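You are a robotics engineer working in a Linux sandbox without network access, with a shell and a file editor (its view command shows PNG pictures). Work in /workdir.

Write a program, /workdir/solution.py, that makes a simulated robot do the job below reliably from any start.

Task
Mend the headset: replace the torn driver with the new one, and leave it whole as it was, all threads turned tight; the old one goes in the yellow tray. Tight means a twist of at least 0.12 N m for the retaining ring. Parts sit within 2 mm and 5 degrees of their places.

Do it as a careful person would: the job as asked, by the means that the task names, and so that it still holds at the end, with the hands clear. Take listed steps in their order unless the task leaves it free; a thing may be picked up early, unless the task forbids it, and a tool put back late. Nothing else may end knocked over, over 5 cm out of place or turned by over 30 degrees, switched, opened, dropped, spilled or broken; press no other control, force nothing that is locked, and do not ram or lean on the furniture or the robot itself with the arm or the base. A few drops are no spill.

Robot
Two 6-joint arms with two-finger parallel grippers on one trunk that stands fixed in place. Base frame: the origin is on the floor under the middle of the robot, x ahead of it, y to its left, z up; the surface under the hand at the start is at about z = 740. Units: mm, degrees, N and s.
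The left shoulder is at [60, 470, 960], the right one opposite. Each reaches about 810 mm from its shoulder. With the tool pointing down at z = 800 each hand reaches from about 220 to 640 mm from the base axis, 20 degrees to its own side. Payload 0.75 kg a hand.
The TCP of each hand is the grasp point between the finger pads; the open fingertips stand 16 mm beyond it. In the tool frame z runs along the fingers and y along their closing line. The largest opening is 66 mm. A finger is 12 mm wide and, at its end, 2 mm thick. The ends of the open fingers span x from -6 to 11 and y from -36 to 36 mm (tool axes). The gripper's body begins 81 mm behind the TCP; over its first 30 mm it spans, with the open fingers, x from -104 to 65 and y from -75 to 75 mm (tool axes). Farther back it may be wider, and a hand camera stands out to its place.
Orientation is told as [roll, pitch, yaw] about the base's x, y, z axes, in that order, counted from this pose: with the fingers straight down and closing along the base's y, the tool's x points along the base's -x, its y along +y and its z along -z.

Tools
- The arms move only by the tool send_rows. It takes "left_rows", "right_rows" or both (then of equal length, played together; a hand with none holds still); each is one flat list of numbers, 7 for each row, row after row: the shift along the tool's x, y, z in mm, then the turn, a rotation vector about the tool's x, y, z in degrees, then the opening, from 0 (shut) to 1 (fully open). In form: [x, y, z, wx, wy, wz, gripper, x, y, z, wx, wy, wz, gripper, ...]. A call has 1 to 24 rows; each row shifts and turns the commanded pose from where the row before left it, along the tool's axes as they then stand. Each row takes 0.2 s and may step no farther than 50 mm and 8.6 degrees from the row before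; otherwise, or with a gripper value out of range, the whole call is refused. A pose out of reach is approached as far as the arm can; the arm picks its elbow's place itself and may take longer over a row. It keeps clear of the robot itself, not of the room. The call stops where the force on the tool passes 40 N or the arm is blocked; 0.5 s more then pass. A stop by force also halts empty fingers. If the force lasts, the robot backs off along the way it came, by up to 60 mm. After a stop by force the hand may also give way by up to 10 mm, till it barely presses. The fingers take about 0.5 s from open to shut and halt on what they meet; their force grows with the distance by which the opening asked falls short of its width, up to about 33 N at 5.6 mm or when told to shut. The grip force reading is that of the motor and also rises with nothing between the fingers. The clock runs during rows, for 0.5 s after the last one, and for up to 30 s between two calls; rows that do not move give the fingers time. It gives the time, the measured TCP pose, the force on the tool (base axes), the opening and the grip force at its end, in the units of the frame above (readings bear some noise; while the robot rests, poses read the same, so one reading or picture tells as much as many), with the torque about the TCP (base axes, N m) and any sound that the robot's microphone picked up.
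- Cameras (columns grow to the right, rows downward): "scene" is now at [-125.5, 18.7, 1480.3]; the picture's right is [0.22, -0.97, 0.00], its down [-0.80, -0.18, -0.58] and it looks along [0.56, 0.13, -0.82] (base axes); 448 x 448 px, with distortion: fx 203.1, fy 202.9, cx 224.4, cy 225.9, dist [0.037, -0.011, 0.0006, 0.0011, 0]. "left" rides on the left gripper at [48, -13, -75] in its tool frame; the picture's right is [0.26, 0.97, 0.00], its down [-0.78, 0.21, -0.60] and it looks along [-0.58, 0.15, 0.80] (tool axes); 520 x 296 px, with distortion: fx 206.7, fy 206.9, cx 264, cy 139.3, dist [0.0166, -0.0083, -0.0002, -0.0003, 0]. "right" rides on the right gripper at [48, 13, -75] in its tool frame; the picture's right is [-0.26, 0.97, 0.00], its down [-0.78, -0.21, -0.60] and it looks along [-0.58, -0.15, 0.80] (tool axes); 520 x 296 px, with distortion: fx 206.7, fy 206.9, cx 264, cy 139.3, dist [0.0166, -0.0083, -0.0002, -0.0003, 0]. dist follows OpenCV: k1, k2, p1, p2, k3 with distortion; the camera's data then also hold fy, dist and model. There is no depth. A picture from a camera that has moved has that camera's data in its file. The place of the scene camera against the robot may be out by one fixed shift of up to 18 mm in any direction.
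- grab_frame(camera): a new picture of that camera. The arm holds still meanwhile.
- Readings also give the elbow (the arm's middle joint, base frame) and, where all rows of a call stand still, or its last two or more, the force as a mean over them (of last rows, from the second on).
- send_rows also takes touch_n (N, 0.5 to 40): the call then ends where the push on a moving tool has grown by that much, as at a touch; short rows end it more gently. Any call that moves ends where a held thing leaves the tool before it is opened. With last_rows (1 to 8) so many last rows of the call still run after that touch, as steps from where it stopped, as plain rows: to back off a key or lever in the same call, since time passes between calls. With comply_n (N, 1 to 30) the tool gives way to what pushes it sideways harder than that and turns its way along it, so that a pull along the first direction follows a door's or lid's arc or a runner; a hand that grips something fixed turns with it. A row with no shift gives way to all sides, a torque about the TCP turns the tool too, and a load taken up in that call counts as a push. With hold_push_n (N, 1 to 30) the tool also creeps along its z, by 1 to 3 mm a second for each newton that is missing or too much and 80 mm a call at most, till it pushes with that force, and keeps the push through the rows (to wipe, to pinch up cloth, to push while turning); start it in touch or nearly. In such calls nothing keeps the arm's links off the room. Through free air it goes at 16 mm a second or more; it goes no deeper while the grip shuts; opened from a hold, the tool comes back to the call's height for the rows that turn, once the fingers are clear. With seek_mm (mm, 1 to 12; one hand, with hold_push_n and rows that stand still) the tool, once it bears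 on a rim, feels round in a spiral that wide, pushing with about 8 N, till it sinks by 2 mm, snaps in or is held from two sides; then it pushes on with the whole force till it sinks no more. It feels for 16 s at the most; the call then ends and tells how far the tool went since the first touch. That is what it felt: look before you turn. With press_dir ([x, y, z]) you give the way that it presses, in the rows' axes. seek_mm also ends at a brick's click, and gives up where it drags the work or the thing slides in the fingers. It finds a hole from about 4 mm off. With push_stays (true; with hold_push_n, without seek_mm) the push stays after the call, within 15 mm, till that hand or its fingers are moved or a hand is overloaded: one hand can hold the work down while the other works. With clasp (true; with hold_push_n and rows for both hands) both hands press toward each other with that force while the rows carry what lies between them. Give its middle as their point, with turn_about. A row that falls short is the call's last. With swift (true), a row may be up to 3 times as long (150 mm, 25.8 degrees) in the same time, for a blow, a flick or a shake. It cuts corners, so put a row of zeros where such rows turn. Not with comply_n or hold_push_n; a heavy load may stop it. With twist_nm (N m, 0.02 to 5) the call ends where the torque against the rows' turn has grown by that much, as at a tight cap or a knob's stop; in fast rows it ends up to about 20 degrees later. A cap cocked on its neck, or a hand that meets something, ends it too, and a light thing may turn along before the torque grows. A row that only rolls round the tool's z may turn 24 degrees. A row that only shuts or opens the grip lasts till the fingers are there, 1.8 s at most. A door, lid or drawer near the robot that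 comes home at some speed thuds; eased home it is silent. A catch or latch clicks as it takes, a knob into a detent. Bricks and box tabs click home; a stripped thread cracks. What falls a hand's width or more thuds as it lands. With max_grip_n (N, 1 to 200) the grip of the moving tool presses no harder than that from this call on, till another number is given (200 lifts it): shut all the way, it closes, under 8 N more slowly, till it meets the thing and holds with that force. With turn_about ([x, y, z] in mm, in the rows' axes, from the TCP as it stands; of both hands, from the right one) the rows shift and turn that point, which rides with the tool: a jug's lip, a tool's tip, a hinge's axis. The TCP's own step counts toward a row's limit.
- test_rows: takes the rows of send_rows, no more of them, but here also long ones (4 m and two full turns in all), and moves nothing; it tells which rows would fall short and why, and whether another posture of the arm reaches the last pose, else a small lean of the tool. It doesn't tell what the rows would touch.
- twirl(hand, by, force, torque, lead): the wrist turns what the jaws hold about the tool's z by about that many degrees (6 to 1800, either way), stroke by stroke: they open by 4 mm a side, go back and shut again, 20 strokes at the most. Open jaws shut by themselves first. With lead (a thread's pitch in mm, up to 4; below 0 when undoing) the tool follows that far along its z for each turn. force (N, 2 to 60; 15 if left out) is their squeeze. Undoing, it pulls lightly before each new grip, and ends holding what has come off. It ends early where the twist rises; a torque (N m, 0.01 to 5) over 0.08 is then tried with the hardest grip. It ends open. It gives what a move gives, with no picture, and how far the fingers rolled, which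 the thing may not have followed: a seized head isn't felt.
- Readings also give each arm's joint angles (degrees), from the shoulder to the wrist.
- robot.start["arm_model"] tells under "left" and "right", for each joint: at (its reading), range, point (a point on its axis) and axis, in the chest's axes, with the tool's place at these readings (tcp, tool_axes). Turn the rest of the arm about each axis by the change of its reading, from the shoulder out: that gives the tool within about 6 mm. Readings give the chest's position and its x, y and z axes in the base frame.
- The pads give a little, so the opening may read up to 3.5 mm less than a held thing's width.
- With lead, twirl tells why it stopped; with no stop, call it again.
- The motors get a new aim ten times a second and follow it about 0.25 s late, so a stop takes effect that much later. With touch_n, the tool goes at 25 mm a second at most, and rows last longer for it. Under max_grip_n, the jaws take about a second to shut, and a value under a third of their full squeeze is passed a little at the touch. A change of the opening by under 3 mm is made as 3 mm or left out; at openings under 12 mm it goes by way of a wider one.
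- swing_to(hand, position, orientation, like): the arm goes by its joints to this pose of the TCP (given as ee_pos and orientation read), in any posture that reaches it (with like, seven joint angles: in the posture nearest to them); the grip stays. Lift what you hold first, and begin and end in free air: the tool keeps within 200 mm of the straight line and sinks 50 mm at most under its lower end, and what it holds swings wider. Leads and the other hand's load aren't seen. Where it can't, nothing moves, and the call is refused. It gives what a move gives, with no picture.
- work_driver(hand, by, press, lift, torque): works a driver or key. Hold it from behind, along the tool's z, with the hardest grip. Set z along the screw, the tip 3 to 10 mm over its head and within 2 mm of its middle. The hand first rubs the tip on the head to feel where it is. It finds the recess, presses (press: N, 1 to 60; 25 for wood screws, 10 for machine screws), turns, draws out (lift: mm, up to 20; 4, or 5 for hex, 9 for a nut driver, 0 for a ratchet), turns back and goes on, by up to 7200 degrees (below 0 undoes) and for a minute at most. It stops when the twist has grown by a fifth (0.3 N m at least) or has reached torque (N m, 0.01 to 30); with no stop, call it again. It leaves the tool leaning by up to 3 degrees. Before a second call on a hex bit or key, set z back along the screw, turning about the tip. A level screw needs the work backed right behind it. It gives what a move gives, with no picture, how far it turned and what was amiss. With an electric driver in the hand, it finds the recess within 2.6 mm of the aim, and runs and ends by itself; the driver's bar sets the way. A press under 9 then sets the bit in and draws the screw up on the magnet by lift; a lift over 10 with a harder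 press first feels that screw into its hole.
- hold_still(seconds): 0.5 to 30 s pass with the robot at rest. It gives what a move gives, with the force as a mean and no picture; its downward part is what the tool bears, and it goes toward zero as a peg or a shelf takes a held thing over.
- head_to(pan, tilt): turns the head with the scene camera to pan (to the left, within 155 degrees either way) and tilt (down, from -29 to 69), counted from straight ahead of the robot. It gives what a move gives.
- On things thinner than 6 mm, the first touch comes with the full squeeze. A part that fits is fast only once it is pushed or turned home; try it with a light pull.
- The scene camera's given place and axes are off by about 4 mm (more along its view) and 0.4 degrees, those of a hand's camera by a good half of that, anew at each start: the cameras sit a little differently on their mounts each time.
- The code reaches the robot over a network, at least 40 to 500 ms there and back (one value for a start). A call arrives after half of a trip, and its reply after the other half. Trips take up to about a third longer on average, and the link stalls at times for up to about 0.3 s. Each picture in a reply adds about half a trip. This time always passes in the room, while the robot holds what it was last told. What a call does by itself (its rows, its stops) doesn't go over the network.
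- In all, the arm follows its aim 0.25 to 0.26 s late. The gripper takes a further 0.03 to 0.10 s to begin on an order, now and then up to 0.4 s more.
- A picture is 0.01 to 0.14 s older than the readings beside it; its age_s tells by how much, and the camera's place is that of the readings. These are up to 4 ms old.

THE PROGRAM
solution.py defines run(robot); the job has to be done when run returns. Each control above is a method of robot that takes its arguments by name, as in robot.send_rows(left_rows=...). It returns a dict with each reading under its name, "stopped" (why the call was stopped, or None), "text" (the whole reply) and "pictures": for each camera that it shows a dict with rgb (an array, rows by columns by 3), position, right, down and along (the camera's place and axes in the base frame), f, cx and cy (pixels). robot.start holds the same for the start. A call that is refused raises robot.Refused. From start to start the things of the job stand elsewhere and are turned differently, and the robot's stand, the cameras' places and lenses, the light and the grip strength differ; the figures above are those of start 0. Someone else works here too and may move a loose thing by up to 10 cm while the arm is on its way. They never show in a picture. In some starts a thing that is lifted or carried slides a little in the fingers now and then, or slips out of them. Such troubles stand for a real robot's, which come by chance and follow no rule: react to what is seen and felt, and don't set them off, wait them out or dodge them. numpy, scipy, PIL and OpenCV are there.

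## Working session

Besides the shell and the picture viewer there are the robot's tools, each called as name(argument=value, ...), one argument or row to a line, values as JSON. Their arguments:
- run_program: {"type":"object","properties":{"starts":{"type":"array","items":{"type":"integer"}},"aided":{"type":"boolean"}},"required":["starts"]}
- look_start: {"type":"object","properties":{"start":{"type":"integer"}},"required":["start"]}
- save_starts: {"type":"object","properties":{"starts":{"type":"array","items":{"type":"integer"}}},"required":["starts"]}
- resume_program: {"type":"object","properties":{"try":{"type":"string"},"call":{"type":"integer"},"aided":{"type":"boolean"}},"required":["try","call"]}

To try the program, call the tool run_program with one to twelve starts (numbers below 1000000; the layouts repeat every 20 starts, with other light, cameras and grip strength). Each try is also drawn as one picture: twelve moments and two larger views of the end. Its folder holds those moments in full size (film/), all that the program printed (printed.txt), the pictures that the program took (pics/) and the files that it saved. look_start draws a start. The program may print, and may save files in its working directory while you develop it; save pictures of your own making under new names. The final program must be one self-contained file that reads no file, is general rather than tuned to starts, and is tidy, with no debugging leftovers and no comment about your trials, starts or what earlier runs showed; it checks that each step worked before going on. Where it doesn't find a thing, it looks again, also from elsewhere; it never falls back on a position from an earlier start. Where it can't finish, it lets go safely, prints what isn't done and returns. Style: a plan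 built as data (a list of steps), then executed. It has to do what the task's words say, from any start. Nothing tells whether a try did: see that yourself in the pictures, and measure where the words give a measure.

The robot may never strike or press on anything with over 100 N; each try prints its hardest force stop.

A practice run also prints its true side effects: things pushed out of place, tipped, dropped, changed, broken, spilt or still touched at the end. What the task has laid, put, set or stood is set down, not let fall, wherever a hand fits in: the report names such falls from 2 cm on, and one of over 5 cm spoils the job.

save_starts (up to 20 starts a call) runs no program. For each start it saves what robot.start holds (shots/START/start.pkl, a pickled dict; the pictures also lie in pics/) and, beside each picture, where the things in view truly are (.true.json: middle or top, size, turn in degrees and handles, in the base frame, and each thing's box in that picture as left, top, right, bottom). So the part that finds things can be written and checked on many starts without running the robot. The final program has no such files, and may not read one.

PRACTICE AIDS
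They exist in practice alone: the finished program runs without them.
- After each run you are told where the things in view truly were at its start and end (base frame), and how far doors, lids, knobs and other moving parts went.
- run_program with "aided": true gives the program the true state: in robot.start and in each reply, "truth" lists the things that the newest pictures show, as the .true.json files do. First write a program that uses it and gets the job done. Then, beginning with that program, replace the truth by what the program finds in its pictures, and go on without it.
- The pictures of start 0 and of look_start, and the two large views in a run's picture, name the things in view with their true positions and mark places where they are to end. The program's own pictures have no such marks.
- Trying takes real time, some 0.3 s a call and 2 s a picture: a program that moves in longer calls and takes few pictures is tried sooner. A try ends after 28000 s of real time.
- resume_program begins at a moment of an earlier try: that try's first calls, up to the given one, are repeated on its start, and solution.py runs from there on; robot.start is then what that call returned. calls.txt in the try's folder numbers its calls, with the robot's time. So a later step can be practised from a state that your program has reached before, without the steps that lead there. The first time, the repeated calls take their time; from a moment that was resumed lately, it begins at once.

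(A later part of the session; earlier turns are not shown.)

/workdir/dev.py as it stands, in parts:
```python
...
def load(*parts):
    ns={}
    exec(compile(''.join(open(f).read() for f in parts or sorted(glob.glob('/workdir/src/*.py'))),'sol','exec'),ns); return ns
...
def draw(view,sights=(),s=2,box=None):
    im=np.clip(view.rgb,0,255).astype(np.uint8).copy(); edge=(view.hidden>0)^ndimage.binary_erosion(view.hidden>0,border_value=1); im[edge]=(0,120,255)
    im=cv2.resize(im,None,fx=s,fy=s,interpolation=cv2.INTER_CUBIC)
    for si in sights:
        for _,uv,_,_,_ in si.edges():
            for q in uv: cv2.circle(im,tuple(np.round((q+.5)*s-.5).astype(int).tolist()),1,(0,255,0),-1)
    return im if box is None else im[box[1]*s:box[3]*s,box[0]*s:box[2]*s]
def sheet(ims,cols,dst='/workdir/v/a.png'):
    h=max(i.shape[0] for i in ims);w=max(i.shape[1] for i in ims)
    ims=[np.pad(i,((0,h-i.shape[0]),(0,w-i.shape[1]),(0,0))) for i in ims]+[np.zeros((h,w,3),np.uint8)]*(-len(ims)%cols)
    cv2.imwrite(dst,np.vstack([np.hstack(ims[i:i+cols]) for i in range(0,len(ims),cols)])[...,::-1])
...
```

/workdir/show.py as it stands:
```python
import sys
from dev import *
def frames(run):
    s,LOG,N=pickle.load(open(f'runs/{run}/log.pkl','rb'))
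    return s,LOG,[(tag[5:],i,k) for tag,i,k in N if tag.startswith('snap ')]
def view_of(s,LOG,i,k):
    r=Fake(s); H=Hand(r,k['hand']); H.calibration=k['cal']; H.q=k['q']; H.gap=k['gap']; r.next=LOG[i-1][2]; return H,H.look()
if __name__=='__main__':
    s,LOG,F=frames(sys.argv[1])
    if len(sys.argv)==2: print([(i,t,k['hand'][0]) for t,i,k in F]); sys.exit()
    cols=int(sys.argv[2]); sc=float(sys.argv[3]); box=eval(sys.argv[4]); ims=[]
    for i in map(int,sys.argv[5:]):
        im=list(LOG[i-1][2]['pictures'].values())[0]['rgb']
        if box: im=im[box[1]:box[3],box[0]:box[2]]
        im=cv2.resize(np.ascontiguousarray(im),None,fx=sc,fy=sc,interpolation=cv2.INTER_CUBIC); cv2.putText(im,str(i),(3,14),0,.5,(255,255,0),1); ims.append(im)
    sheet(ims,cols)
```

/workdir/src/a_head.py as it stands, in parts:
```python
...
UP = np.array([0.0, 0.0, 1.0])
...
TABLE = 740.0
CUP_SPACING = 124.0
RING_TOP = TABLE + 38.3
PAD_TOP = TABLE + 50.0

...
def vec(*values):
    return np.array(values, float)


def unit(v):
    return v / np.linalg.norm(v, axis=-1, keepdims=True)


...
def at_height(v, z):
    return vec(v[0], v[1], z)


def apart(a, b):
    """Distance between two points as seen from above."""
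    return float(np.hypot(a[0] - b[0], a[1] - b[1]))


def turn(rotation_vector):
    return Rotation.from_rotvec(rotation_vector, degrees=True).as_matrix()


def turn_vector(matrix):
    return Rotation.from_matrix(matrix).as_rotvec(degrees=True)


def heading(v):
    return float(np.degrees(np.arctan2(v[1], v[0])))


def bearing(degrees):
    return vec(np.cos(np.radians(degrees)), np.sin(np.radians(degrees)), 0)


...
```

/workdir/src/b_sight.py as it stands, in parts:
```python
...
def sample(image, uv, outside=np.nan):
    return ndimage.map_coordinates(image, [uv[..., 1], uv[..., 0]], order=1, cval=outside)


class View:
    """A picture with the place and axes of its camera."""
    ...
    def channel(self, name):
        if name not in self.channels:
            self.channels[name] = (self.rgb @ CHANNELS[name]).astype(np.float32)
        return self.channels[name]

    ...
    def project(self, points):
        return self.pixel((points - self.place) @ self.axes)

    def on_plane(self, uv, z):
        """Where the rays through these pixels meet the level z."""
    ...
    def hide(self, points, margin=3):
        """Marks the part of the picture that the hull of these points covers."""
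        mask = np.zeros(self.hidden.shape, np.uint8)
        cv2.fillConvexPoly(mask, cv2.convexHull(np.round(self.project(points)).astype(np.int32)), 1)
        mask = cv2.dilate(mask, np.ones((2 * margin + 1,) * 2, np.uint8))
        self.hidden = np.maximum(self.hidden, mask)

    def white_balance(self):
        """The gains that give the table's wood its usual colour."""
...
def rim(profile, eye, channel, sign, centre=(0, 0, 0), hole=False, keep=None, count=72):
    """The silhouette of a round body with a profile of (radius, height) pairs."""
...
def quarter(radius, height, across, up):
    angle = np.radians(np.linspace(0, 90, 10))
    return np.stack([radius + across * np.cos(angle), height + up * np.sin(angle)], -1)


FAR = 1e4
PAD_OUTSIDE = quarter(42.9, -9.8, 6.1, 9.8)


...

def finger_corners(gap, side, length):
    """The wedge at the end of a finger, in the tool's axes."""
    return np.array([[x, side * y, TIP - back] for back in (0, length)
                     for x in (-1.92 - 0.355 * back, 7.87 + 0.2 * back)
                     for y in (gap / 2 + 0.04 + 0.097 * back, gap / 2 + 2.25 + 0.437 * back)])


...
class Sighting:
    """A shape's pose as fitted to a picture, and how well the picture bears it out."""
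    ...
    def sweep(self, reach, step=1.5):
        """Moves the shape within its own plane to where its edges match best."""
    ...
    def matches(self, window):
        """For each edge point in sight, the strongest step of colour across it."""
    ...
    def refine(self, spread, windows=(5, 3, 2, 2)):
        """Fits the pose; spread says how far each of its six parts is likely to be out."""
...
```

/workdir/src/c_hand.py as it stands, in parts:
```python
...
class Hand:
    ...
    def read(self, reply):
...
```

View /workdir/v/a.png

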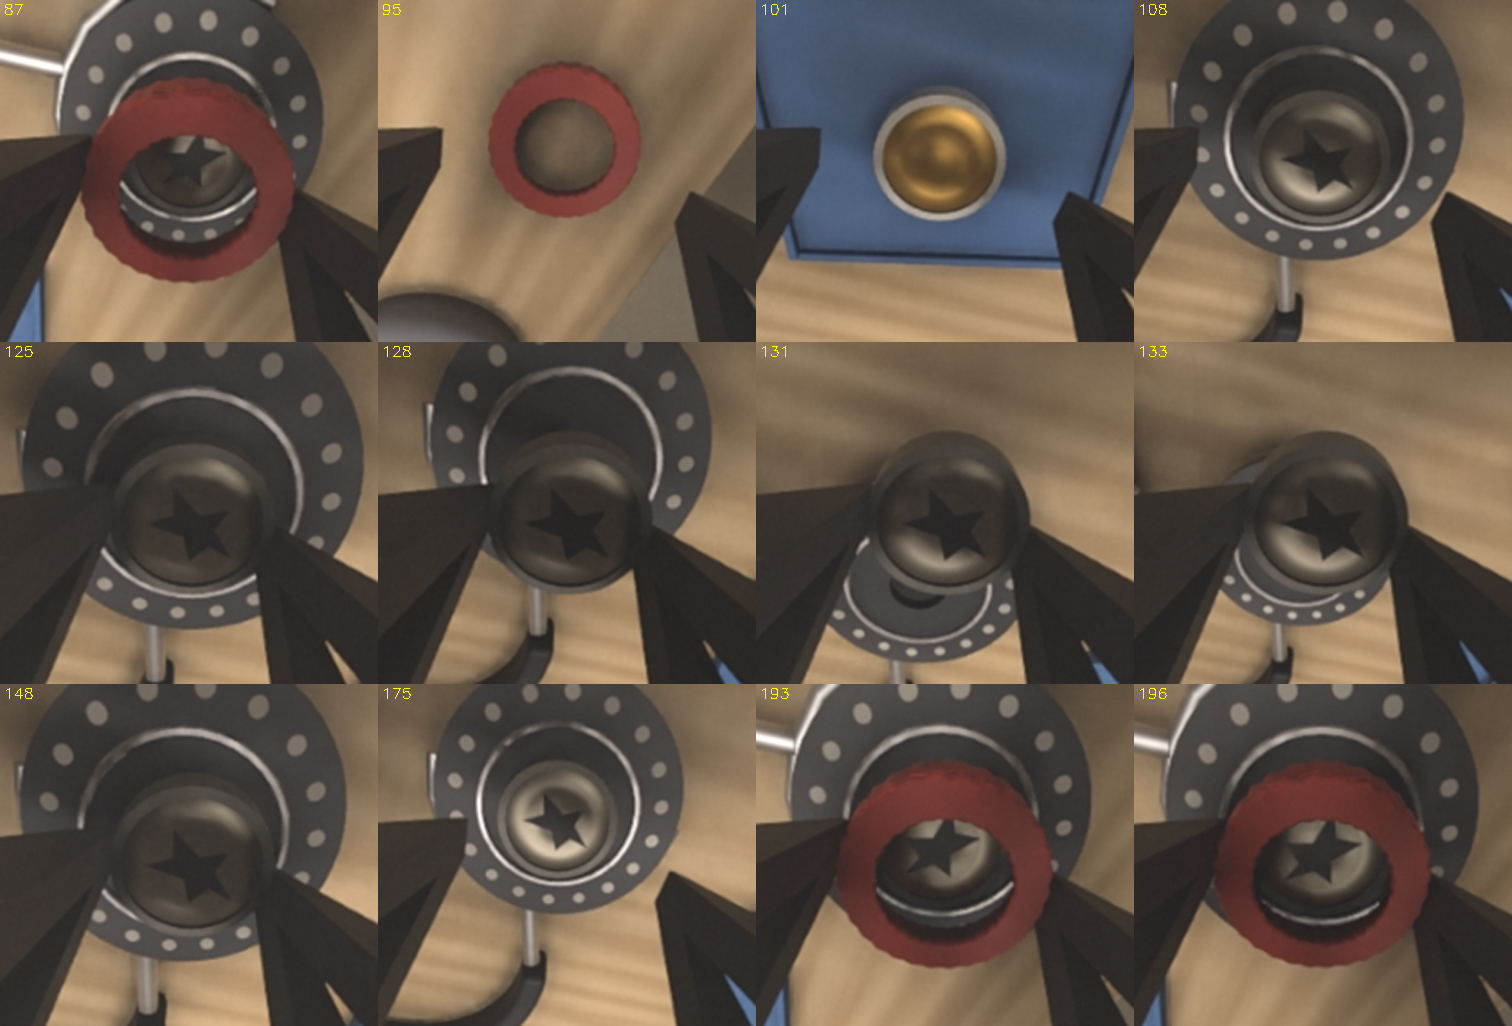

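```bash
cd /workdir; cat > t9.py <<'E'
from show import *
s,LOG,F=frames('010_start3'); FF={i:k for t,i,k in F}
V={i:view_of(s,LOG,i,FF[i])[1] for i in (52,106,108,110,95,97,99,101,103,47,49)}
# dots by triangulation
c0=vec(362,113,764); obs=[]
for i in (52,106,108,110):
    v=V[i]; L=v.channel('light'); g=ndimage.gaussian_filter(L,1.2)-ndimage.gaussian_filter(L,4)
    lab,n=ndimage.label(g>5)
    for j in range(1,n+1):
        m=lab==j
        if not 8<m.sum()<160: continue
        y,x=ndimage.center_of_mass(g*m)
        if y<7: continue
        P=v.on_plane([x,y],764)
        if 33<apart(P,c0)<42 and v.hidden[int(y),int(x)]==0: obs.append((i,x,y,heading(P-c0)))
a=np.array([o[3] for o in obs]); 
for N in (16,17,18,19,20): print(N,abs(np.exp(1j*np.radians(a)*N).mean()),np.degrees(np.angle(np.exp(1j*np.radians(a)*N).mean()))/N)
N=18; ph=np.degrees(np.angle(np.exp(1j*np.radians(a)*N).mean()))/N
def res(x):
    return np.concatenate([V[i].project(x[:3]+x[3]*bearing(x[4]+np.round((h-ph)/20)*20))-[u,w] for i,u,w,h in obs])
f=least_squares(res,[*c0,37,ph],loss='soft_l1',f_scale=.5); print(len(obs),f.x,np.median(abs(f.fun)))
c=f.x[:3]
# radial profiles
import itertools
def prof(v,c,z,ch,rs):
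    ang=np.arange(0,360,4); P=at_height(c,z)+rs[:,None,None]*np.array([bearing(t) for t in ang])[None]
    uv=v.project(P); val=sample(v.channel(ch),uv); val[sample(v.hidden,uv,1)>0]=np.nan; return val
rs=np.arange(22,50,.5)
for z in np.arange(763,770,1.):
    print(z,[ (rs[np.nanmean(prof(V[i],c,z,'light',rs),1)[:20].argmax()],round(np.nanmean(prof(V[i],c,z,'light',rs),1)[:20].max(),1)) for i in (106,108,110)])
X,Y=np.meshgrid(np.arange(55,-55,-.25),np.arange(55,-55,-.25),indexing='ij')
ims=[]
for i,z in ((108,c[2]),(110,c[2]),(108,774.5)):
    uv=V[i].project(np.stack([X+c[0],Y+c[1],X*0+z],-1)); im=np.clip(np.stack([sample(V[i].rgb[...,k],uv,0) for k in range(3)],-1)*1.6,0,255).astype(np.uint8).copy()
    for r in (20,28,45): cv2.circle(im,(220,220),r*4,(0,255,0),1)
    ims.append(im)
sheet(ims,3)
E
python3 t9.py 2>&1 | grep -v -i warn
```

```text
16 0.05543678486616518 -7.478257227808851
17 0.3202600270970056 -10.004840761420816
18 0.8458295525975444 7.313300089001146
19 0.359254764390941 -5.7963364486787015
20 0.0842339182588634 0.2748801151591354
70 [360.81 114.1  765.57  36.26   7.38] 0.32170065690943517
763.0 [(np.float64(28.5), np.float32(151.1)), (np.float64(29.5), np.float32(119.2)), (np.float64(27.0), np.float32(129.4))]
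764.0 [(np.float64(28.5), np.float32(166.3)), (np.float64(29.0), np.float32(126.9)), (np.float64(27.0), np.float32(131.1))]
765.0 [(np.float64(28.0), np.float32(183.4)), (np.float64(28.5), np.float32(137.8)), (np.float64(27.5), np.float32(140.2))]
766.0 [(np.float64(28.0), np.float32(190.5)), (np.float64(28.0), np.float32(150.4)), (np.float64(28.0), np.float32(164.0))]
767.0 [(np.float64(27.5), np.float32(194.2)), (np.float64(27.5), np.float32(154.2)), (np.float64(27.5), np.float32(190.0))]
768.0 [(np.float64(27.5), np.float32(187.6)), (np.float64(27.5), np.float32(152.7)), (np.float64(27.5), np.float32(202.8))]
769.0 [(np.float64(27.0), np.float32(171.0)), (np.float64(27.0), np.float32(142.5)), (np.float64(27.0), np.float32(188.9))]
```

View /workdir/v/a.png

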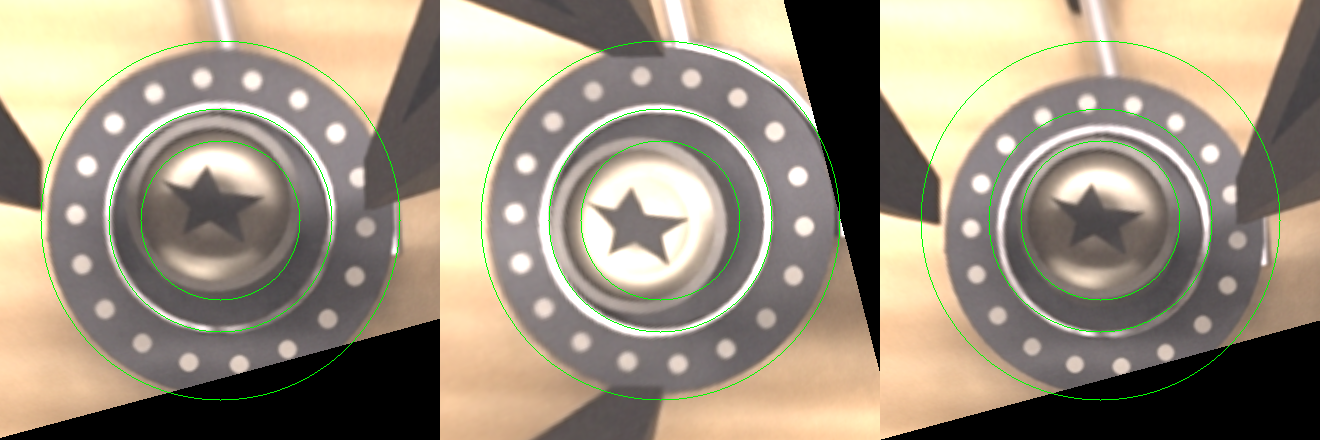

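```bash
cd /workdir; python3 - <<'E'
from show import *
s,LOG,F=frames('010_start3')
ims=[]
for i,box in ((88,(270,10,400,160)),(111,(270,10,400,160)),(129,(270,10,400,160)),(249,(270,10,400,160)),(24,(270,10,400,160)),(99,(210,0,340,150)),(103,(205,10,335,160)),(97,(200,0,330,150))):
    im=list(LOG[i-1][2]['pictures'].values())[0]['rgb'][box[1]:box[3],box[0]:box[2]]
    im=(255*(im/255.)**.6).astype(np.uint8)
    im=cv2.resize(np.ascontiguousarray(im),None,fx=2.8,fy=2.8,interpolation=cv2.INTER_CUBIC); cv2.putText(im,str(i),(3,14),0,.5,(255,255,0),1); ims.append(im)
sheet(ims,4)
E
```

```text
(no output)
```

View /workdir/v/a.png

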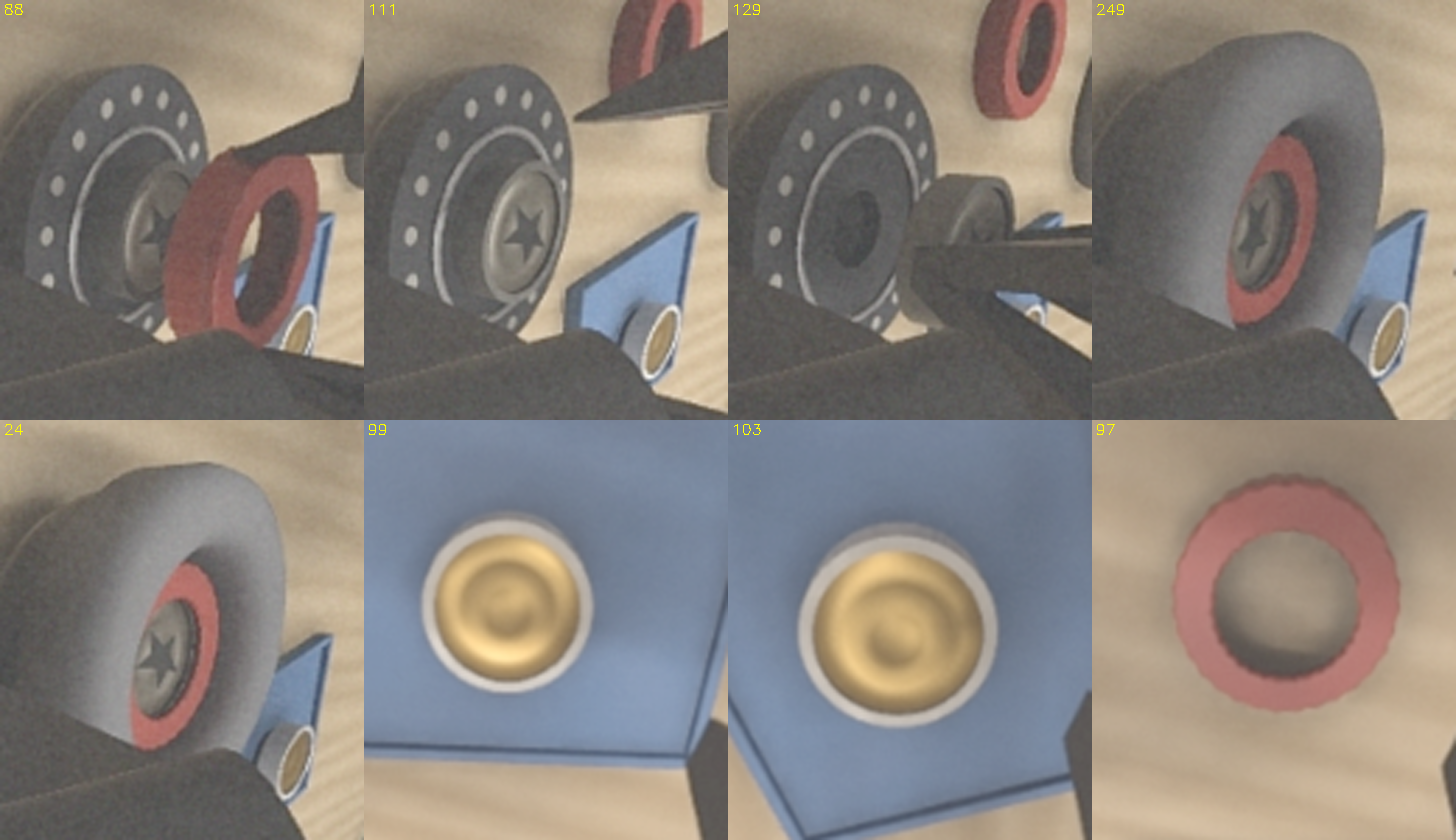

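```bash
cd /workdir; python3 - <<'E'
s=open('src/b_sight.py').read()
s=s.replace('''def finger_corners(''','''def cup_face_shape(eye):
    """The face of a cup with its circle of dots, from its middle."""
    dots = [rim([(2.35, 0)], eye, "light", -1, DOT_R * bearing(angle), count=8)
            for angle in range(10, 360, 20)]
    return [tuple(np.vstack(part) for part in list(zip(*dots))[:3]) + ("light", -1),
            rim([(43, 0)], eye, "warm", 1, keep=(-FAR, 30))]


def ring_shape(eye):
    return [rim([(25.9, 0), (25.9, -RING_H)], eye, "red", -1),
            rim([(17.1, 0)], eye, "red", 1, keep=(17, FAR))]


def new_driver_shape(eye):
    return [rim([(20, 0)], eye, "light", -1), rim([(GOLD_R, GOLD_Z)], eye, "warm", -1)]


def torn_driver_shape(eye):
    return [rim([(20, 0), (20, -DRV_H)], eye, "warm", 1)]


def pad_shape(eye):
    outside = np.vstack([PAD_OUTSIDE, PAD_OUTSIDE * [1, -1] - [0, 26]])
    return [rim(outside, eye, "warm", 1), rim(outside * [-1, 1] + [78, 0], eye, "warm", -1, hole=True)]


def finger_corners(''',1)
s=s.replace("FAR = 1e4\n","FAR = 1e4\nDOT_R=36.2;RING_H=13.6;GOLD_R=17.3;GOLD_Z=0;DRV_H=10\n")
open('src/b_sight.py','w').write(s)
E
cat > t10.py <<'E'
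from show import *
import dev
G=cup_face_shape.__globals__
def cyl(c,r,z0,z1): return np.array([c+r*bearing(a)+z*UP for a in range(0,360,15) for z in (z0,z1)])
data=[]
for run,tags in (('009_start3',('bare',)),('010_start3',('bare',))):
    s,LOG,F=frames(run)
    for t,i,k in F:
        if t in tags and k['hand']=='left': data.append((run,i,view_of(s,LOG,i,k)[1]))
s,LOG,F=frames('009_start3'); i,k=[(i,k) for t,i,k in F if t=='ring'][0]; data.append(('9',i,view_of(s,LOG,i,k)[1]))
ims=[]
for run,i,v in data:
    ri=Sighting(v,ring_shape,[361,113,RING_TOP]).sweep(8).refine([3,3,3,.3,.3,.1])
    h=v.hidden.copy(); v.hide(cyl(ri.centre,26,0,-13),2)
    cu=Sighting(v,cup_face_shape,[361,113,765.2],turn(-2.6*UP)).sweep(8,1).refine([3,3,3,.3,.3,3],(3,2,2))
    d=ri.centre-cu.centre; ray=unit(ri.centre-v.place)
    print(run,i,ri.matched,round(ri.share,2),ri.centre,cu.matched,round(cu.share,2),cu.centre,round(heading(cu.axes[:,0]),1),'d',d,'in cam yaw',turn(-heading(v.axes[:,2])*UP)@d,ray)
    ims.append(draw(v,[ri,cu],2,(170,0,370,170)))
s,LOG,F=frames('010_start3'); FF={i:k for t,i,k in F}
for i,sh,c in ((95,ring_shape,(300,237,753.8)),(97,ring_shape,(300,237,753.8)),(99,new_driver_shape,(433,279,762)),(101,new_driver_shape,(433,279,762)),(103,new_driver_shape,(433,279,762)),(47,pad_shape,(312,381,766)),(49,pad_shape,(312,381,766))):
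    v=view_of(s,LOG,i,FF[i])[1]; si=Sighting(v,sh,c).sweep(12).refine([3,3,3,1,1,.1]); print(i,si.matched,round(si.share,2),si.centre,turn_vector(si.axes))
    if i in (95,101,49): ims.append(draw(v,[si],2,(150,0,370,170)))
sheet(ims,3)
E
python3 t10.py
```

```text
009_start3 59 85 0.86 [362.7  114.1  777.33] 165 0.92 [361.74 113.81 766.29] -3.1 d [ 0.97  0.29 11.04] in cam yaw [ 1.01  0.02 11.04] [ 0.28  0.08 -0.96]
009_start3 61 82 0.82 [362.95 113.58 777.88] 160 0.94 [362.34 113.4  765.83] -3.1 d [ 0.6   0.18 12.05] in cam yaw [ 0.63  0.01 12.05] [ 0.36  0.11 -0.93]
009_start3 63 80 0.81 [362.68 113.81 777.83] 159 0.96 [362.27 113.11 766.03] -3.2 d [ 0.41  0.7  11.81] in cam yaw [ 0.78 -0.22 11.81] [ 0.1   0.36 -0.93]
009_start3 65 82 0.82 [362.34 113.8  778.34] 163 0.95 [362.39 113.4  766.12] -3.2 d [-0.05  0.4  12.22] in cam yaw [ 0.36 -0.19 12.22] [-0.21  0.31 -0.93]
010_start3 52 82 0.82 [362.03 113.92 777.86] 164 0.95 [361.32 113.79 765.92] -3.0 d [ 0.71  0.13 11.94] in cam yaw [ 0.72 -0.03 11.94] [ 0.35  0.08 -0.93]
9 72 59 0.71 [363.12 113.54 778.32] 89 0.87 [362.51 113.47 765.87] -3.1 d [ 0.61  0.07 12.45] in cam yaw [ 0.61 -0.1  12.45] [ 0.49  0.13 -0.86]
95 83 0.84 [299.68 236.99 752.1 ] [ 1.11  0.65 -0.  ]
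97 83 0.85 [300.31 237.02 752.05] [-0.1  -0.31  0.  ]
99 104 0.72 [431.11 277.76 761.26] [-0.22  0.3   0.  ]
101 109 0.76 [431.68 277.7  761.48] [-0.23  0.27 -0.  ]
103 106 0.74 [431.48 277.79 761.56] [0.19 0.25 0.  ]
47 90 0.69 [309.97 377.54 763.86] [-0.1  -0.27 -0.  ]
49 86 0.67 [310.42 377.8  764.6 ] [-0.21 -0.47 -0.  ]
```

View /workdir/v/a.png

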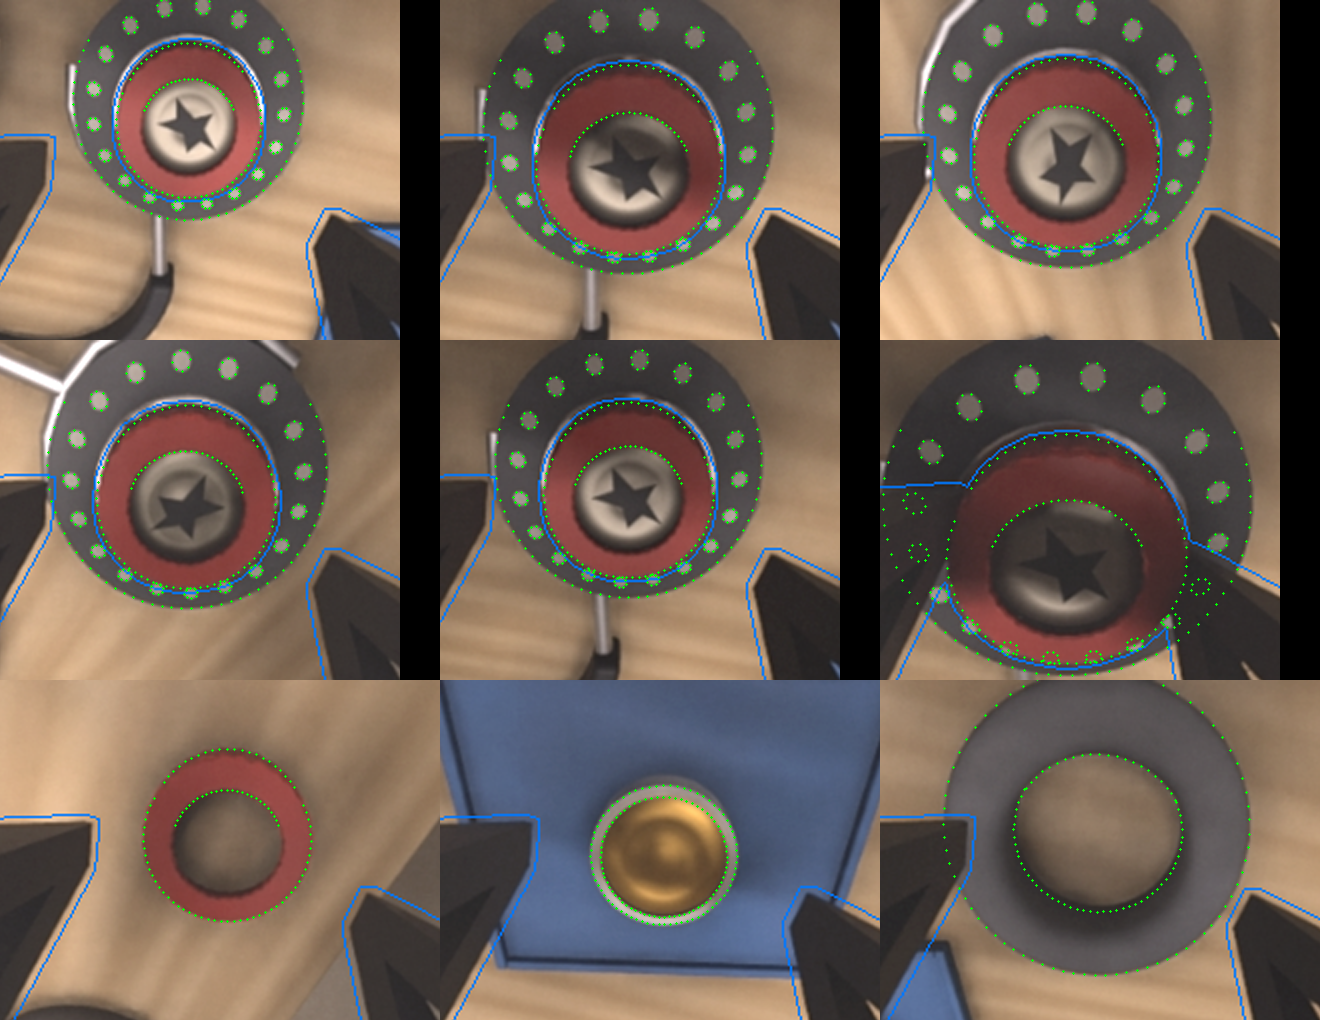

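```bash
cd /workdir; cat > t11.py <<'E'
from show import *
def cyl(c,r,z0,z1): return np.array([c+r*bearing(a)+z*UP for a in range(0,360,15) for z in (z0,z1)])
def bundle(items,groups,names,x0,pose_prior):
    # items: (view, centre, axes); groups: name -> (shape fn, offset, (dr index, dz index))
    M=[]
    for n,(v,c,R,h0,h1) in enumerate(items):
        for g,(sh,dz,idx,hid) in groups.items():
            v.hidden=h1 if hid else h0
            f,_=Sighting(v,sh,c+R@vec(0,0,dz),R).matches(2); loc=(f[:,:3]-c)@R
            M.append((n,g,idx,loc,f[:,3:5],f[:,5:]))
    def res(x,split=False):
        out=[]
        for n,g,(ir,iz),loc,t,nr in M:
            v,c,R=items[n][:3]; p=x[len(names)+6*n:][:6]
            l=loc+(x[ir] if ir is not None else 0)*unit(loc*[1,1,0])+(x[iz] if iz is not None else 0)*UP
            out.append(((v.project(c+p[:3]+l@R.T@turn(p[3:]).T)-t)*nr).sum(1))
        if split: return out
        return np.concatenate(out+[x[:len(names)]/3*.3,(x[len(names):].reshape(-1,6)/pose_prior*.3).ravel()])
    f=least_squares(res,np.zeros(len(names)+6*len(items)),loss='cauchy',f_scale=.4)
    print({k:round(a+b,2) for k,a,b in zip(names,x0,f.x)}); o=res(f.x,True)
    for g in groups:
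        e=np.concatenate([r for r,m in zip(o,M) if m[1]==g]); print('  ',g,len(e),np.median(abs(e)).round(2))
    for n,it in enumerate(items): print('  ',it[1]+f.x[len(names)+6*n:][:3],f.x[len(names)+6*n:][3:6])
if __name__=='__main__':
    items=[]
    for run in ('009_start3','010_start3'):
        s,LOG,F=frames(run)
        for t,i,k in F:
            if k['hand']=='left' and (t=='bare' or (run[2]=='9' and i==72)):
                v=view_of(s,LOG,i,k)[1]; h0=v.hidden.copy(); v.hide(cyl(vec(362,113.5,778),26,0,-13),2)
                cu=Sighting(v,cup_face_shape,[361,113,765.2],turn(-2.6*UP)).sweep(8,1).refine([3,3,3,.3,.3,3],(3,2,2)); items.append((v,cu.centre,cu.axes,h0,v.hidden))
    G={'dots':(lambda e:cup_face_shape(e)[:1],0,(0,None),1),'edge':(lambda e:cup_face_shape(e)[1:],0,(1,2),1),
       'rtop':(lambda e:[rim([(25.9,0)],e,'red',-1,keep=(-FAR,20))],12.3,(3,4),0),
       'rbot':(lambda e:[rim([(25.9,0)],e,'red',-1,keep=(32,FAR))],-.5,(3,5),0),
       'rin':(lambda e:[rim([(17.1,0)],e,'red',1,keep=(17,FAR))],12.3,(6,4),0),
       'rinfar':(lambda e:[rim([(17.1,0)],e,'red',1,keep=(-FAR,5))],12.3,(6,7),0)}
    bundle(items,G,['dotR','edgeR','edgeZ','ringR','ringZ','botZ','inR','infarZ'],[36.2,43,0,25.9,12.3,-.5,17.1,12.3],vec(3,3,.3,.3,.3,3))
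    s,LOG,F=frames('010_start3'); FF={i:k for t,i,k in F}
    items=[]
    for i in (99,101,103):
        v=view_of(s,LOG,i,FF[i])[1]; si=Sighting(v,new_driver_shape,(431.5,277.7,761.5)).refine([3,3,3,.3,.3,.1]); items.append((v,si.centre,si.axes,v.hidden,v.hidden))
    G={'out':(lambda e:[rim([(20,0)],e,'light',-1,keep=(-FAR,20))],0,(None,None),0),'outnear':(lambda e:[rim([(20,0)],e,'light',-1,keep=(20,FAR))],0,(0,None),0),'gold':(lambda e:[rim([(17.3,0)],e,'warm',-1)],0,(1,2),0)}
    bundle(items,G,['nearR','goldR','goldZ'],[20,17.3,0],vec(3,3,3,.2,.2,3))
    items=[]
    for i in (47,49):
        v=view_of(s,LOG,i,FF[i])[1]; si=Sighting(v,pad_shape,(310,377.7,765)).refine([3,3,3,.3,.3,.1]); items.append((v,si.centre,si.axes,v.hidden,v.hidden))
    G={'out':(lambda e:pad_shape(e)[:1],0,(None,None),0),'in':(lambda e:pad_shape(e)[1:],0,(0,1),0)}
    bundle(items,G,['inR','inZ'],[29,0],vec(3,3,3,.2,.2,3))
E
python3 t11.py
```

```text
{'dotR': np.float64(38.23), 'edgeR': np.float64(46.08), 'edgeZ': np.float64(-0.72), 'ringR': np.float64(27.18), 'ringZ': np.float64(14.09), 'botZ': np.float64(8.24), 'inR': np.float64(17.87), 'infarZ': np.float64(13.67)}
   dots 697 0.11
   edge 253 0.06
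   rtop 262 0.15
   rbot 35 0.54
   rin 162 0.19
   rinfar 231 0.12
   [364.35 114.55 756.69] [-0.27  0.38 -0.04]
   [364.81 114.13 758.73] [-0.12  0.12 -0.03]
   [363.03 115.59 758.75] [-0.11  0.36  0.  ]
   [360.97 115.65 758.59] [0.05 0.37 0.01]
   [365.06 114.06 760.72] [ 0.07  0.13 -0.03]
   [364.   114.36 758.13] [-0.04  0.25 -0.02]
{'nearR': np.float64(20.11), 'goldR': np.float64(16.88), 'goldZ': np.float64(-1.79)}
   out 140 0.1
   outnear 76 0.07
   gold 206 0.14
   [430.96 277.7  761.85] [-0.04  1.6  -0.69]
   [431.41 277.64 762.6 ] [-0.15  1.52 -0.17]
   [431.44 277.59 762.27] [-1.16  0.24  0.1 ]
{'inR': np.float64(28.8), 'inZ': np.float64(-4.54)}
   out 114 0.07
   in 108 0.19
   [310.35 377.53 764.12] [-0.04  0.76 -0.27]
   [310.87 377.86 765.06] [-0.3   1.07 -0.8 ]
```

```bash
cd /workdir; cat > t12.py <<'E'
from t11 import *
s,LOG,F=frames('010_start3'); FF={i:k for t,i,k in F}
items=[]
for i in (99,101,103):
    v=view_of(s,LOG,i,FF[i])[1]; si=Sighting(v,new_driver_shape,(431.5,277.7,761.5)).refine([3,3,3,.03,.03,.1]); items.append((v,si.centre,si.axes,v.hidden,v.hidden))
G={'out':(lambda e:[rim([(20,0)],e,'light',-1)],0,(None,None),0),'goldn':(lambda e:[rim([(17.3,0)],e,'warm',-1,keep=(17,FAR))],0,(0,None),0),'goldf':(lambda e:[rim([(17.3,0)],e,'warm',-1,keep=(-FAR,10))],0,(0,1),0),'lf':(lambda e:[rim([(17.3,0)],e,'light',1,keep=(-FAR,10))],0,(2,None),0)}
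bundle(items,G,['goldn','goldfZ','lightfar'],[17.3,0,17.3],vec(3,3,3,.05,.05,3))
for a,b in ((10,13),(8,11),(6.1,9.8),(6,13)):
    items=[]
    for i in (47,49):
        v=view_of(s,LOG,i,FF[i])[1]; si=Sighting(v,pad_shape,(310,377.7,765)).refine([3,3,3,.03,.03,.1]); items.append((v,si.centre,si.axes,v.hidden,v.hidden))
    q=quarter(29+a,-b,-a,b); q=np.vstack([q,q*[1,-1]-[0,26]])
    G={'out':(lambda e:pad_shape(e)[:1],0,(None,None),0),'in':(lambda e:[rim(q,e,'warm',-1,hole=True)],0,(0,1),0)}
    bundle(items,G,['inR','inZ'],[29,0],vec(3,3,3,.05,.05,3))
E
python3 t12.py | sed 's/np.float64//g'
```

```text
{'goldn': (17.06), 'goldfZ': (-2.23), 'lightfar': (17.36)}
   out 216 0.09
   goldn 81 0.11
   goldf 114 0.18
   lf 124 0.08
   [430.95 277.68 761.52] [-0.    0.01 -0.36]
   [431.41 277.64 762.14] [-0.01  0.01  0.07]
   [431.42 277.55 762.  ] [-0.01  0.02 -0.15]
{'inR': (28.64), 'inZ': (-1.24)}
   out 114 0.09
   in 75 0.38
   [310.13 377.51 763.96] [-0. -0. -0.]
   [310.64 377.76 764.73] [-0.01  0.01 -0.07]
{'inR': (28.55), 'inZ': (-4.09)}
   out 114 0.09
   in 87 0.3
   [310.12 377.5  763.96] [-0.    0.01  0.  ]
   [310.64 377.75 764.74] [-0.02  0.02  0.02]
{'inR': (28.71), 'inZ': (-4.34)}
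   out 114 0.09
   in 109 0.24
   [310.12 377.52 763.95] [-0.    0.02 -0.31]
   [310.64 377.76 764.76] [-0.02  0.03 -0.04]
{'inR': (28.41), 'inZ': (-3.8)}
   out 114 0.09
   in 84 0.31
   [310.12 377.5  763.97] [-0.    0.   -0.01]
   [310.64 377.75 764.74] [-0.02  0.02  0.05]
```

```bash
cd /workdir; python3 - <<'E'
s=open('src/b_sight.py').read()
a=s.index('def cup_face_shape'); b=s.index('def finger_corners')
s=s[:a]+'''def cup_face_shape(eye):
    """A cup without its pad, from the middle of its circle of dots."""
    dots = [rim([(2.35, 0)], eye, "light", -1, 36.43 * bearing(angle), count=8)[:3]
            for angle in range(10, 360, 20)]
    return [(*map(np.vstack, zip(*dots)), "light", -1),
            rim([(43.9, -0.7)], eye, "warm", 1, keep=(-FAR, 30))]


def ring_shape(eye):
    return [rim([(25.9, 0)], eye, "red", -1, keep=(-FAR, 22)),
            rim([(17.03, 0)], eye, "red", 1, keep=(17, FAR)),
            rim([(17.03, -0.4)], eye, "red", 1, keep=(-FAR, 5))]


def new_driver_shape(eye):
    return [rim([(20, 0)], eye, "light", -1),
            rim([(17.06, 0)], eye, "warm", -1, keep=(17, FAR)),
            rim([(17.36, 0)], eye, "light", 1, keep=(-FAR, 10))]


def torn_driver_shape(eye):
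    return [rim([(20, 0), (20, -10)], eye, "warm", 1)]


def pad_shape(eye):
    outside = np.vstack([PAD_OUTSIDE, PAD_OUTSIDE * [1, -1] - [0, 26]])
    inside = outside * [-1, 0.7] + [77.7, -5]
    return [rim(outside, eye, "warm", 1), rim(inside, eye, "warm", -1, hole=True)]


'''+s[b:]
s=s.replace("DOT_R=36.2;RING_H=13.6;GOLD_R=17.3;GOLD_Z=0;DRV_H=10\n","")
s=s.rstrip('\n')+'''


# ---------------------------------------------------------------- looking over the table
# A pattern says what a thing looks like from above: (colour, from radius, to radius, weight).

GOOD_CUP = ("gold", 0, 12, 0.3), ("red", 19, 25, 0.4), ("grey", 33, 45, 0.3)
OTHER_CUP = (("grey", 31, 42, 1),)


def ramp(value, low, high):
    return np.clip((value - low) / (high - low), 0, 1)


class Map:
    """A view laid flat on one level, with each cell's likeness to the colours of the job."""

    CELL = 2.5
    GRID = np.stack(np.meshgrid(np.arange(150, 640, CELL), np.arange(-640, 640, CELL),
                                indexing="ij"), -1)

    def __init__(self, view, z):
        self.points = np.dstack([self.GRID, np.full(self.GRID.shape[:2], float(z))])
        uv = view.project(self.points)
        in_front = (self.points - view.place) @ view.axes[:, 2] > 30
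        self.seen = (in_front & (sample(view.hidden, uv, 1) < 0.01)).astype(np.float32)
        red, green, blue = (np.log(sample(ndimage.gaussian_filter(view.rgb[..., k], 0.6), uv, 0) + 8)
                            for k in range(3))
        colours = {"red": ramp(red - green + 0.3 * (blue - green), 0.2, 0.4),
                   "gold": ramp(green - blue, 0.36, 0.55),
                   "blue": ramp(blue - red, 0.15, 0.4)}
        plain = np.clip(1 - sum(colours.values()), 0, 1)
        colours["wood"] = plain * ramp(red - blue, 0.18, 0.28) * ramp(np.exp(red), 85, 115)
        colours["grey"] = plain - colours["wood"]
        self.colours = {name: value * self.seen for name, value in colours.items()}

    def at(self, values, points):
        cell = (np.asarray(points)[..., :2] - self.GRID[0, 0]) / self.CELL
        return sample(values, cell[..., ::-1], 0)

    def match(self, pattern):
        """How well the pattern fits at each cell, from 0 to 1."""
        score = 0
        for colour, inner, outer, weight in pattern:
            span = np.arange(-(outer // self.CELL), outer // self.CELL + 1) * self.CELL
            radius = np.hypot(span[:, None], span)
            kernel = ((radius >= inner) & (radius <= outer)).astype(np.float32)
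            total, seen = (cv2.filter2D(layer, -1, kernel / kernel.sum())
                           for layer in (self.colours[colour], self.seen))
            score = score + weight * total / np.maximum(seen, 0.7)
        return score

    def best(self, pattern, near=None):
        """The place that fits the pattern best, or None."""
        score = self.match(pattern)
        rank = score if near is None else score - np.linalg.norm(self.GRID - near[:2], axis=-1) / 2000
        cell = np.unravel_index(rank.argmax(), rank.shape)
        return self.points[cell] if score[cell] > 0.6 else None

    def cups(self, way=None):
        """The good cup and the other one, which lies about that way from it; or None."""
        good, other = self.match(GOOD_CUP), self.match(OTHER_CUP)
        if way is None:
            other = (other + self.match((("red", 19, 25, 1),))) / 2
        angles = np.arange(0, 360, 3) if way is None else heading(way) + np.arange(-39, 40, 3)
        firsts = self.points[good > max(0.55, good.max() - 0.15)]
        seconds = firsts[:, None] + CUP_SPACING * np.array([bearing(angle) for angle in angles])
        if not len(firsts):
            return None
        score = self.at(good, firsts)[:, None] + self.at(other, seconds)
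        i, j = np.unravel_index(score.argmax(), score.shape)
        return (firsts[i], seconds[i, j]) if score[i, j] > 1.2 else None

    def tray(self):
        """The middle of the yellow tray and the heading of its long side, or None."""
        patches, count = ndimage.label(ndimage.binary_opening(self.colours["gold"] > 0.5, iterations=3))
        if not count:
            return None
        patch = patches == np.bincount(patches.ravel())[1:].argmax() + 1
        middle, size, angle = cv2.minAreaRect(self.GRID[patch].astype(np.float32))
        if not (90 < min(size) and 110 < max(size) < 175):
            return None
        return at_height(middle, TRAY_FLOOR), angle + 90 * (size[1] > size[0])

    def room(self):
        """How far each cell is from anything that is not bare table."""
        bare = ndimage.median_filter(self.colours["wood"], 3) > 0.5
        return ndimage.distance_transform_edt(bare) * self.CELL


'''
open('src/b_sight.py','w').write(s)
s=open('src/a_head.py').read()
s=s.replace("RING_TOP = TABLE + 38.3\n","TRAY_FLOOR = TABLE + 4.0\nCUP_FACE = TABLE + 24.9\nDRIVER_TOP = TABLE + 34.5\nRING_TOP = TABLE + 38.3\n")
open('src/a_head.py','w').write(s)
E
cat > t13.py <<'E'
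from dev import *
import time
NEW=(("gold",0,11,0.7),("blue",26,34,0.3),("wood",26,34,0.3),("red",19,25,-0.5),("gold",26,34,-.5))
for st in range(20):
    s=pickle.load(open(f'shots/{st}/start.pkl','rb')); v=View(s['pictures']['scene']); v=View(s['pictures']['scene'],v.white_balance())
    import json
    T=json.load(open(glob.glob(f'shots/{st}/pics/*scene.true.json')[0])); T=T if isinstance(T,list) else T['things']; T={t['name']:t for t in T}
    t0=time.time(); m=Map(v,RING_TOP); c=m.cups(); m2=Map(v,760); n=m2.best(NEW); y=m2.tray()
    e=lambda p,k:None if p is None else (p[:2]-T[k]['centre'][:2]).round(0)
    sc=m2.match(NEW); far=np.linalg.norm(Map.GRID-T['new driver']['centre'][:2],axis=-1)>35
    g=m.match(GOOD_CUP); gf=np.linalg.norm(Map.GRID-T['good driver']['centre'][:2],axis=-1)>35
    lf=T['headset leaflet']
    print(st,c and (e(c[0],'good driver'),e(c[1],'torn driver')),g.max().round(2),g[gf].max().round(2),'new',e(n,'new driver'),sc.max().round(2),sc[far].max().round(2),'tray',y and (e(y[0],'yellow tray'),round((y[1]-T['yellow tray']['yaw']+90)%180-90)),round(time.time()-t0,2),lf['centre'],lf['size'],lf['yaw'],T['new driver']['centre'][:2])
E
python3 t13.py | sed 's/array//g'
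```

```text
Traceback (most recent call last):
  File "/workdir/t13.py", line 12, in <module>
    lf=T['headset leaflet']
       ~^^^^^^^^^^^^^^^^^^^
KeyError: 'headset leaflet'
```

```bash
cd /workdir; python3 - <<'E'
s=open('t13.py').read()
s=s.replace("    lf=T['headset leaflet']\n","""    lf={'centre':0,'size':0,'yaw':0}
    for f in glob.glob(f'shots/{st}/pics/*.true.json'):
        for t in json.load(open(f)):
            if 'leaflet' in t['name']: lf=t
""")
open('t13.py','w').write(s)
E
python3 t13.py | sed 's/array//g; s/\.0//g'
```

```text
Traceback (most recent call last):
  File "/workdir/t13.py", line 15, in <module>
    if 'leaflet' in t['name']: lf=t
                    ~^^^^^^^^
TypeError: string indices must be integers, not 'str'
```

```bash
cd /workdir; sed -i "s/for t in json.load(open(f)):/for t in json.load(open(f))['things']:/" t13.py; python3 t13.py | sed 's/array//g; s/\.0\b//g'
```

```text
0 (([12.,  9.]), ([14.,  8.])) 0.7 0.57 new [  26. -902.] 0.86 0.86 tray (([9., 9.]), 1) 0.19 0 0 0 [514, 335]
1 (([-1., 13.]), ([ 1., 12.])) 0.63 0.63 new [ 114. -473.] 0.67 0.67 tray (([-6., 11.]), -1) 0.21 0 0 0 [469, 218]
2 (([20., -6.]), ([20., -6.])) 0.75 0.63 new [  48. -884.] 0.85 0.85 tray (([ 19., -12.]), -1) 0.19 [674, 117, 873] [420, 193, 265] -100 [352, 286]
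3 (([-2., -4.]), ([ 3., -4.])) 0.7 0.62 new [  56. -905.] 0.88 0.88 tray (([-2., -7.]), 0) 0.18 [734, 50, 873] [420, 193, 265] -77 [424, 265]
4 (([-4.,  4.]), ([-3.,  4.])) 0.59 0.59 new [ 105. -456.] 0.67 0.67 tray (([-7.,  3.]), 0) 0.18 [705, -60, 873] [420, 193, 265] -84 [430, 236]
5 (([ 5., 18.]), ([ 9., 18.])) 0.74 0.63 new [  46. -840.] 0.88 0.88 tray (([ 6., 17.]), 1) 0.18 [708, 86, 873] [420, 193, 265] -73 [447, 275]
6 (([ 8., 12.]), ([ 7., 11.])) 0.65 0.62 new [  70. -860.] 0.83 0.83 tray (([11.,  3.]), 0) 0.19 0 0 0 [475, 327]
7 (([14., -2.]), ([12., -1.])) 0.58 0.58 new [  72. -898.] 0.73 0.73 tray (([12., -7.]), 0) 0.18 0 0 0 [471, 306]
8 (([5., 4.]), ([9., 4.])) 0.73 0.64 new [  46. -877.] 0.86 0.86 tray (([ 7., -2.]), 0) 0.19 0 0 0 [442, 292]
9 (([ 2., -8.]), ([ 1., -7.])) 0.79 0.66 new [  22. -869.] 0.83 0.83 tray (([  5., -10.]), 0) 0.18 [660, -20, 873] [420, 193, 265] -84 [326, 229]
10 (([10., 10.]), ([ 9., 10.])) 0.62 0.62 new [  18. -912.] 0.79 0.79 tray (([5., 6.]), 0) 0.17 [690, 67, 873] [420, 193, 265] -81 [469, 289]
11 (([4., 4.]), ([5., 4.])) 0.74 0.61 new [  44. -912.] 0.9 0.9 tray (([7., 1.]), 1) 0.18 0 0 0 [449, 377]
12 (([ 6., -2.]), ([ 4., -1.])) 0.63 0.62 new [  39. -928.] 0.75 0.75 tray (([ 2., -4.]), 1) 0.16 0 0 0 [456, 345]
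13 (([10., -2.]), ([ 9., -2.])) 0.71 0.61 new [  59. -934.] 0.88 0.88 tray (([ 9., -9.]), 0) 0.16 0 0 0 [481, 341]
14 (([6., 2.]), ([8., 1.])) 0.76 0.62 new [  41. -883.] 0.92 0.92 tray (([ 6., -7.]), 1) 0.16 [723, 154, 873] [420, 193, 265] -87 [444, 393]
15 (([22.,  4.]), ([22.,  3.])) 0.77 0.66 new [  65. -873.] 0.91 0.91 tray (([27., -2.]), 1) 0.16 [702, 104, 873] [420, 193, 265] -97 [445, 333]
16 (([ 8., 14.]), ([ 7., 13.])) 0.6 0.6 new [  72. -879.] 0.76 0.76 tray (([6., 9.]), -2) 0.16 [758, 107, 873] [420, 193, 265] -107 [411, 359]
17 (([13.,  2.]), ([13.,  2.])) 0.6 0.6 new [  -8. -838.] 0.69 0.69 tray (([12., -3.]), 1) 0.16 0 0 0 [511, 251]
18 (([12.,  8.]), ([14.,  7.])) 0.71 0.62 new [  88. -848.] 0.85 0.85 tray (([11.,  4.]), 1) 0.15 [725, 133, 873] [420, 193, 265] -96 [404, 320]
19 (([-2.,  8.]), ([-0.,  9.])) 0.78 0.66 new [  88. -920.] 0.92 0.92 tray (([0., 3.]), 1) 0.15 [657, 108, 873] [420, 193, 265] -87 [350, 330]
```

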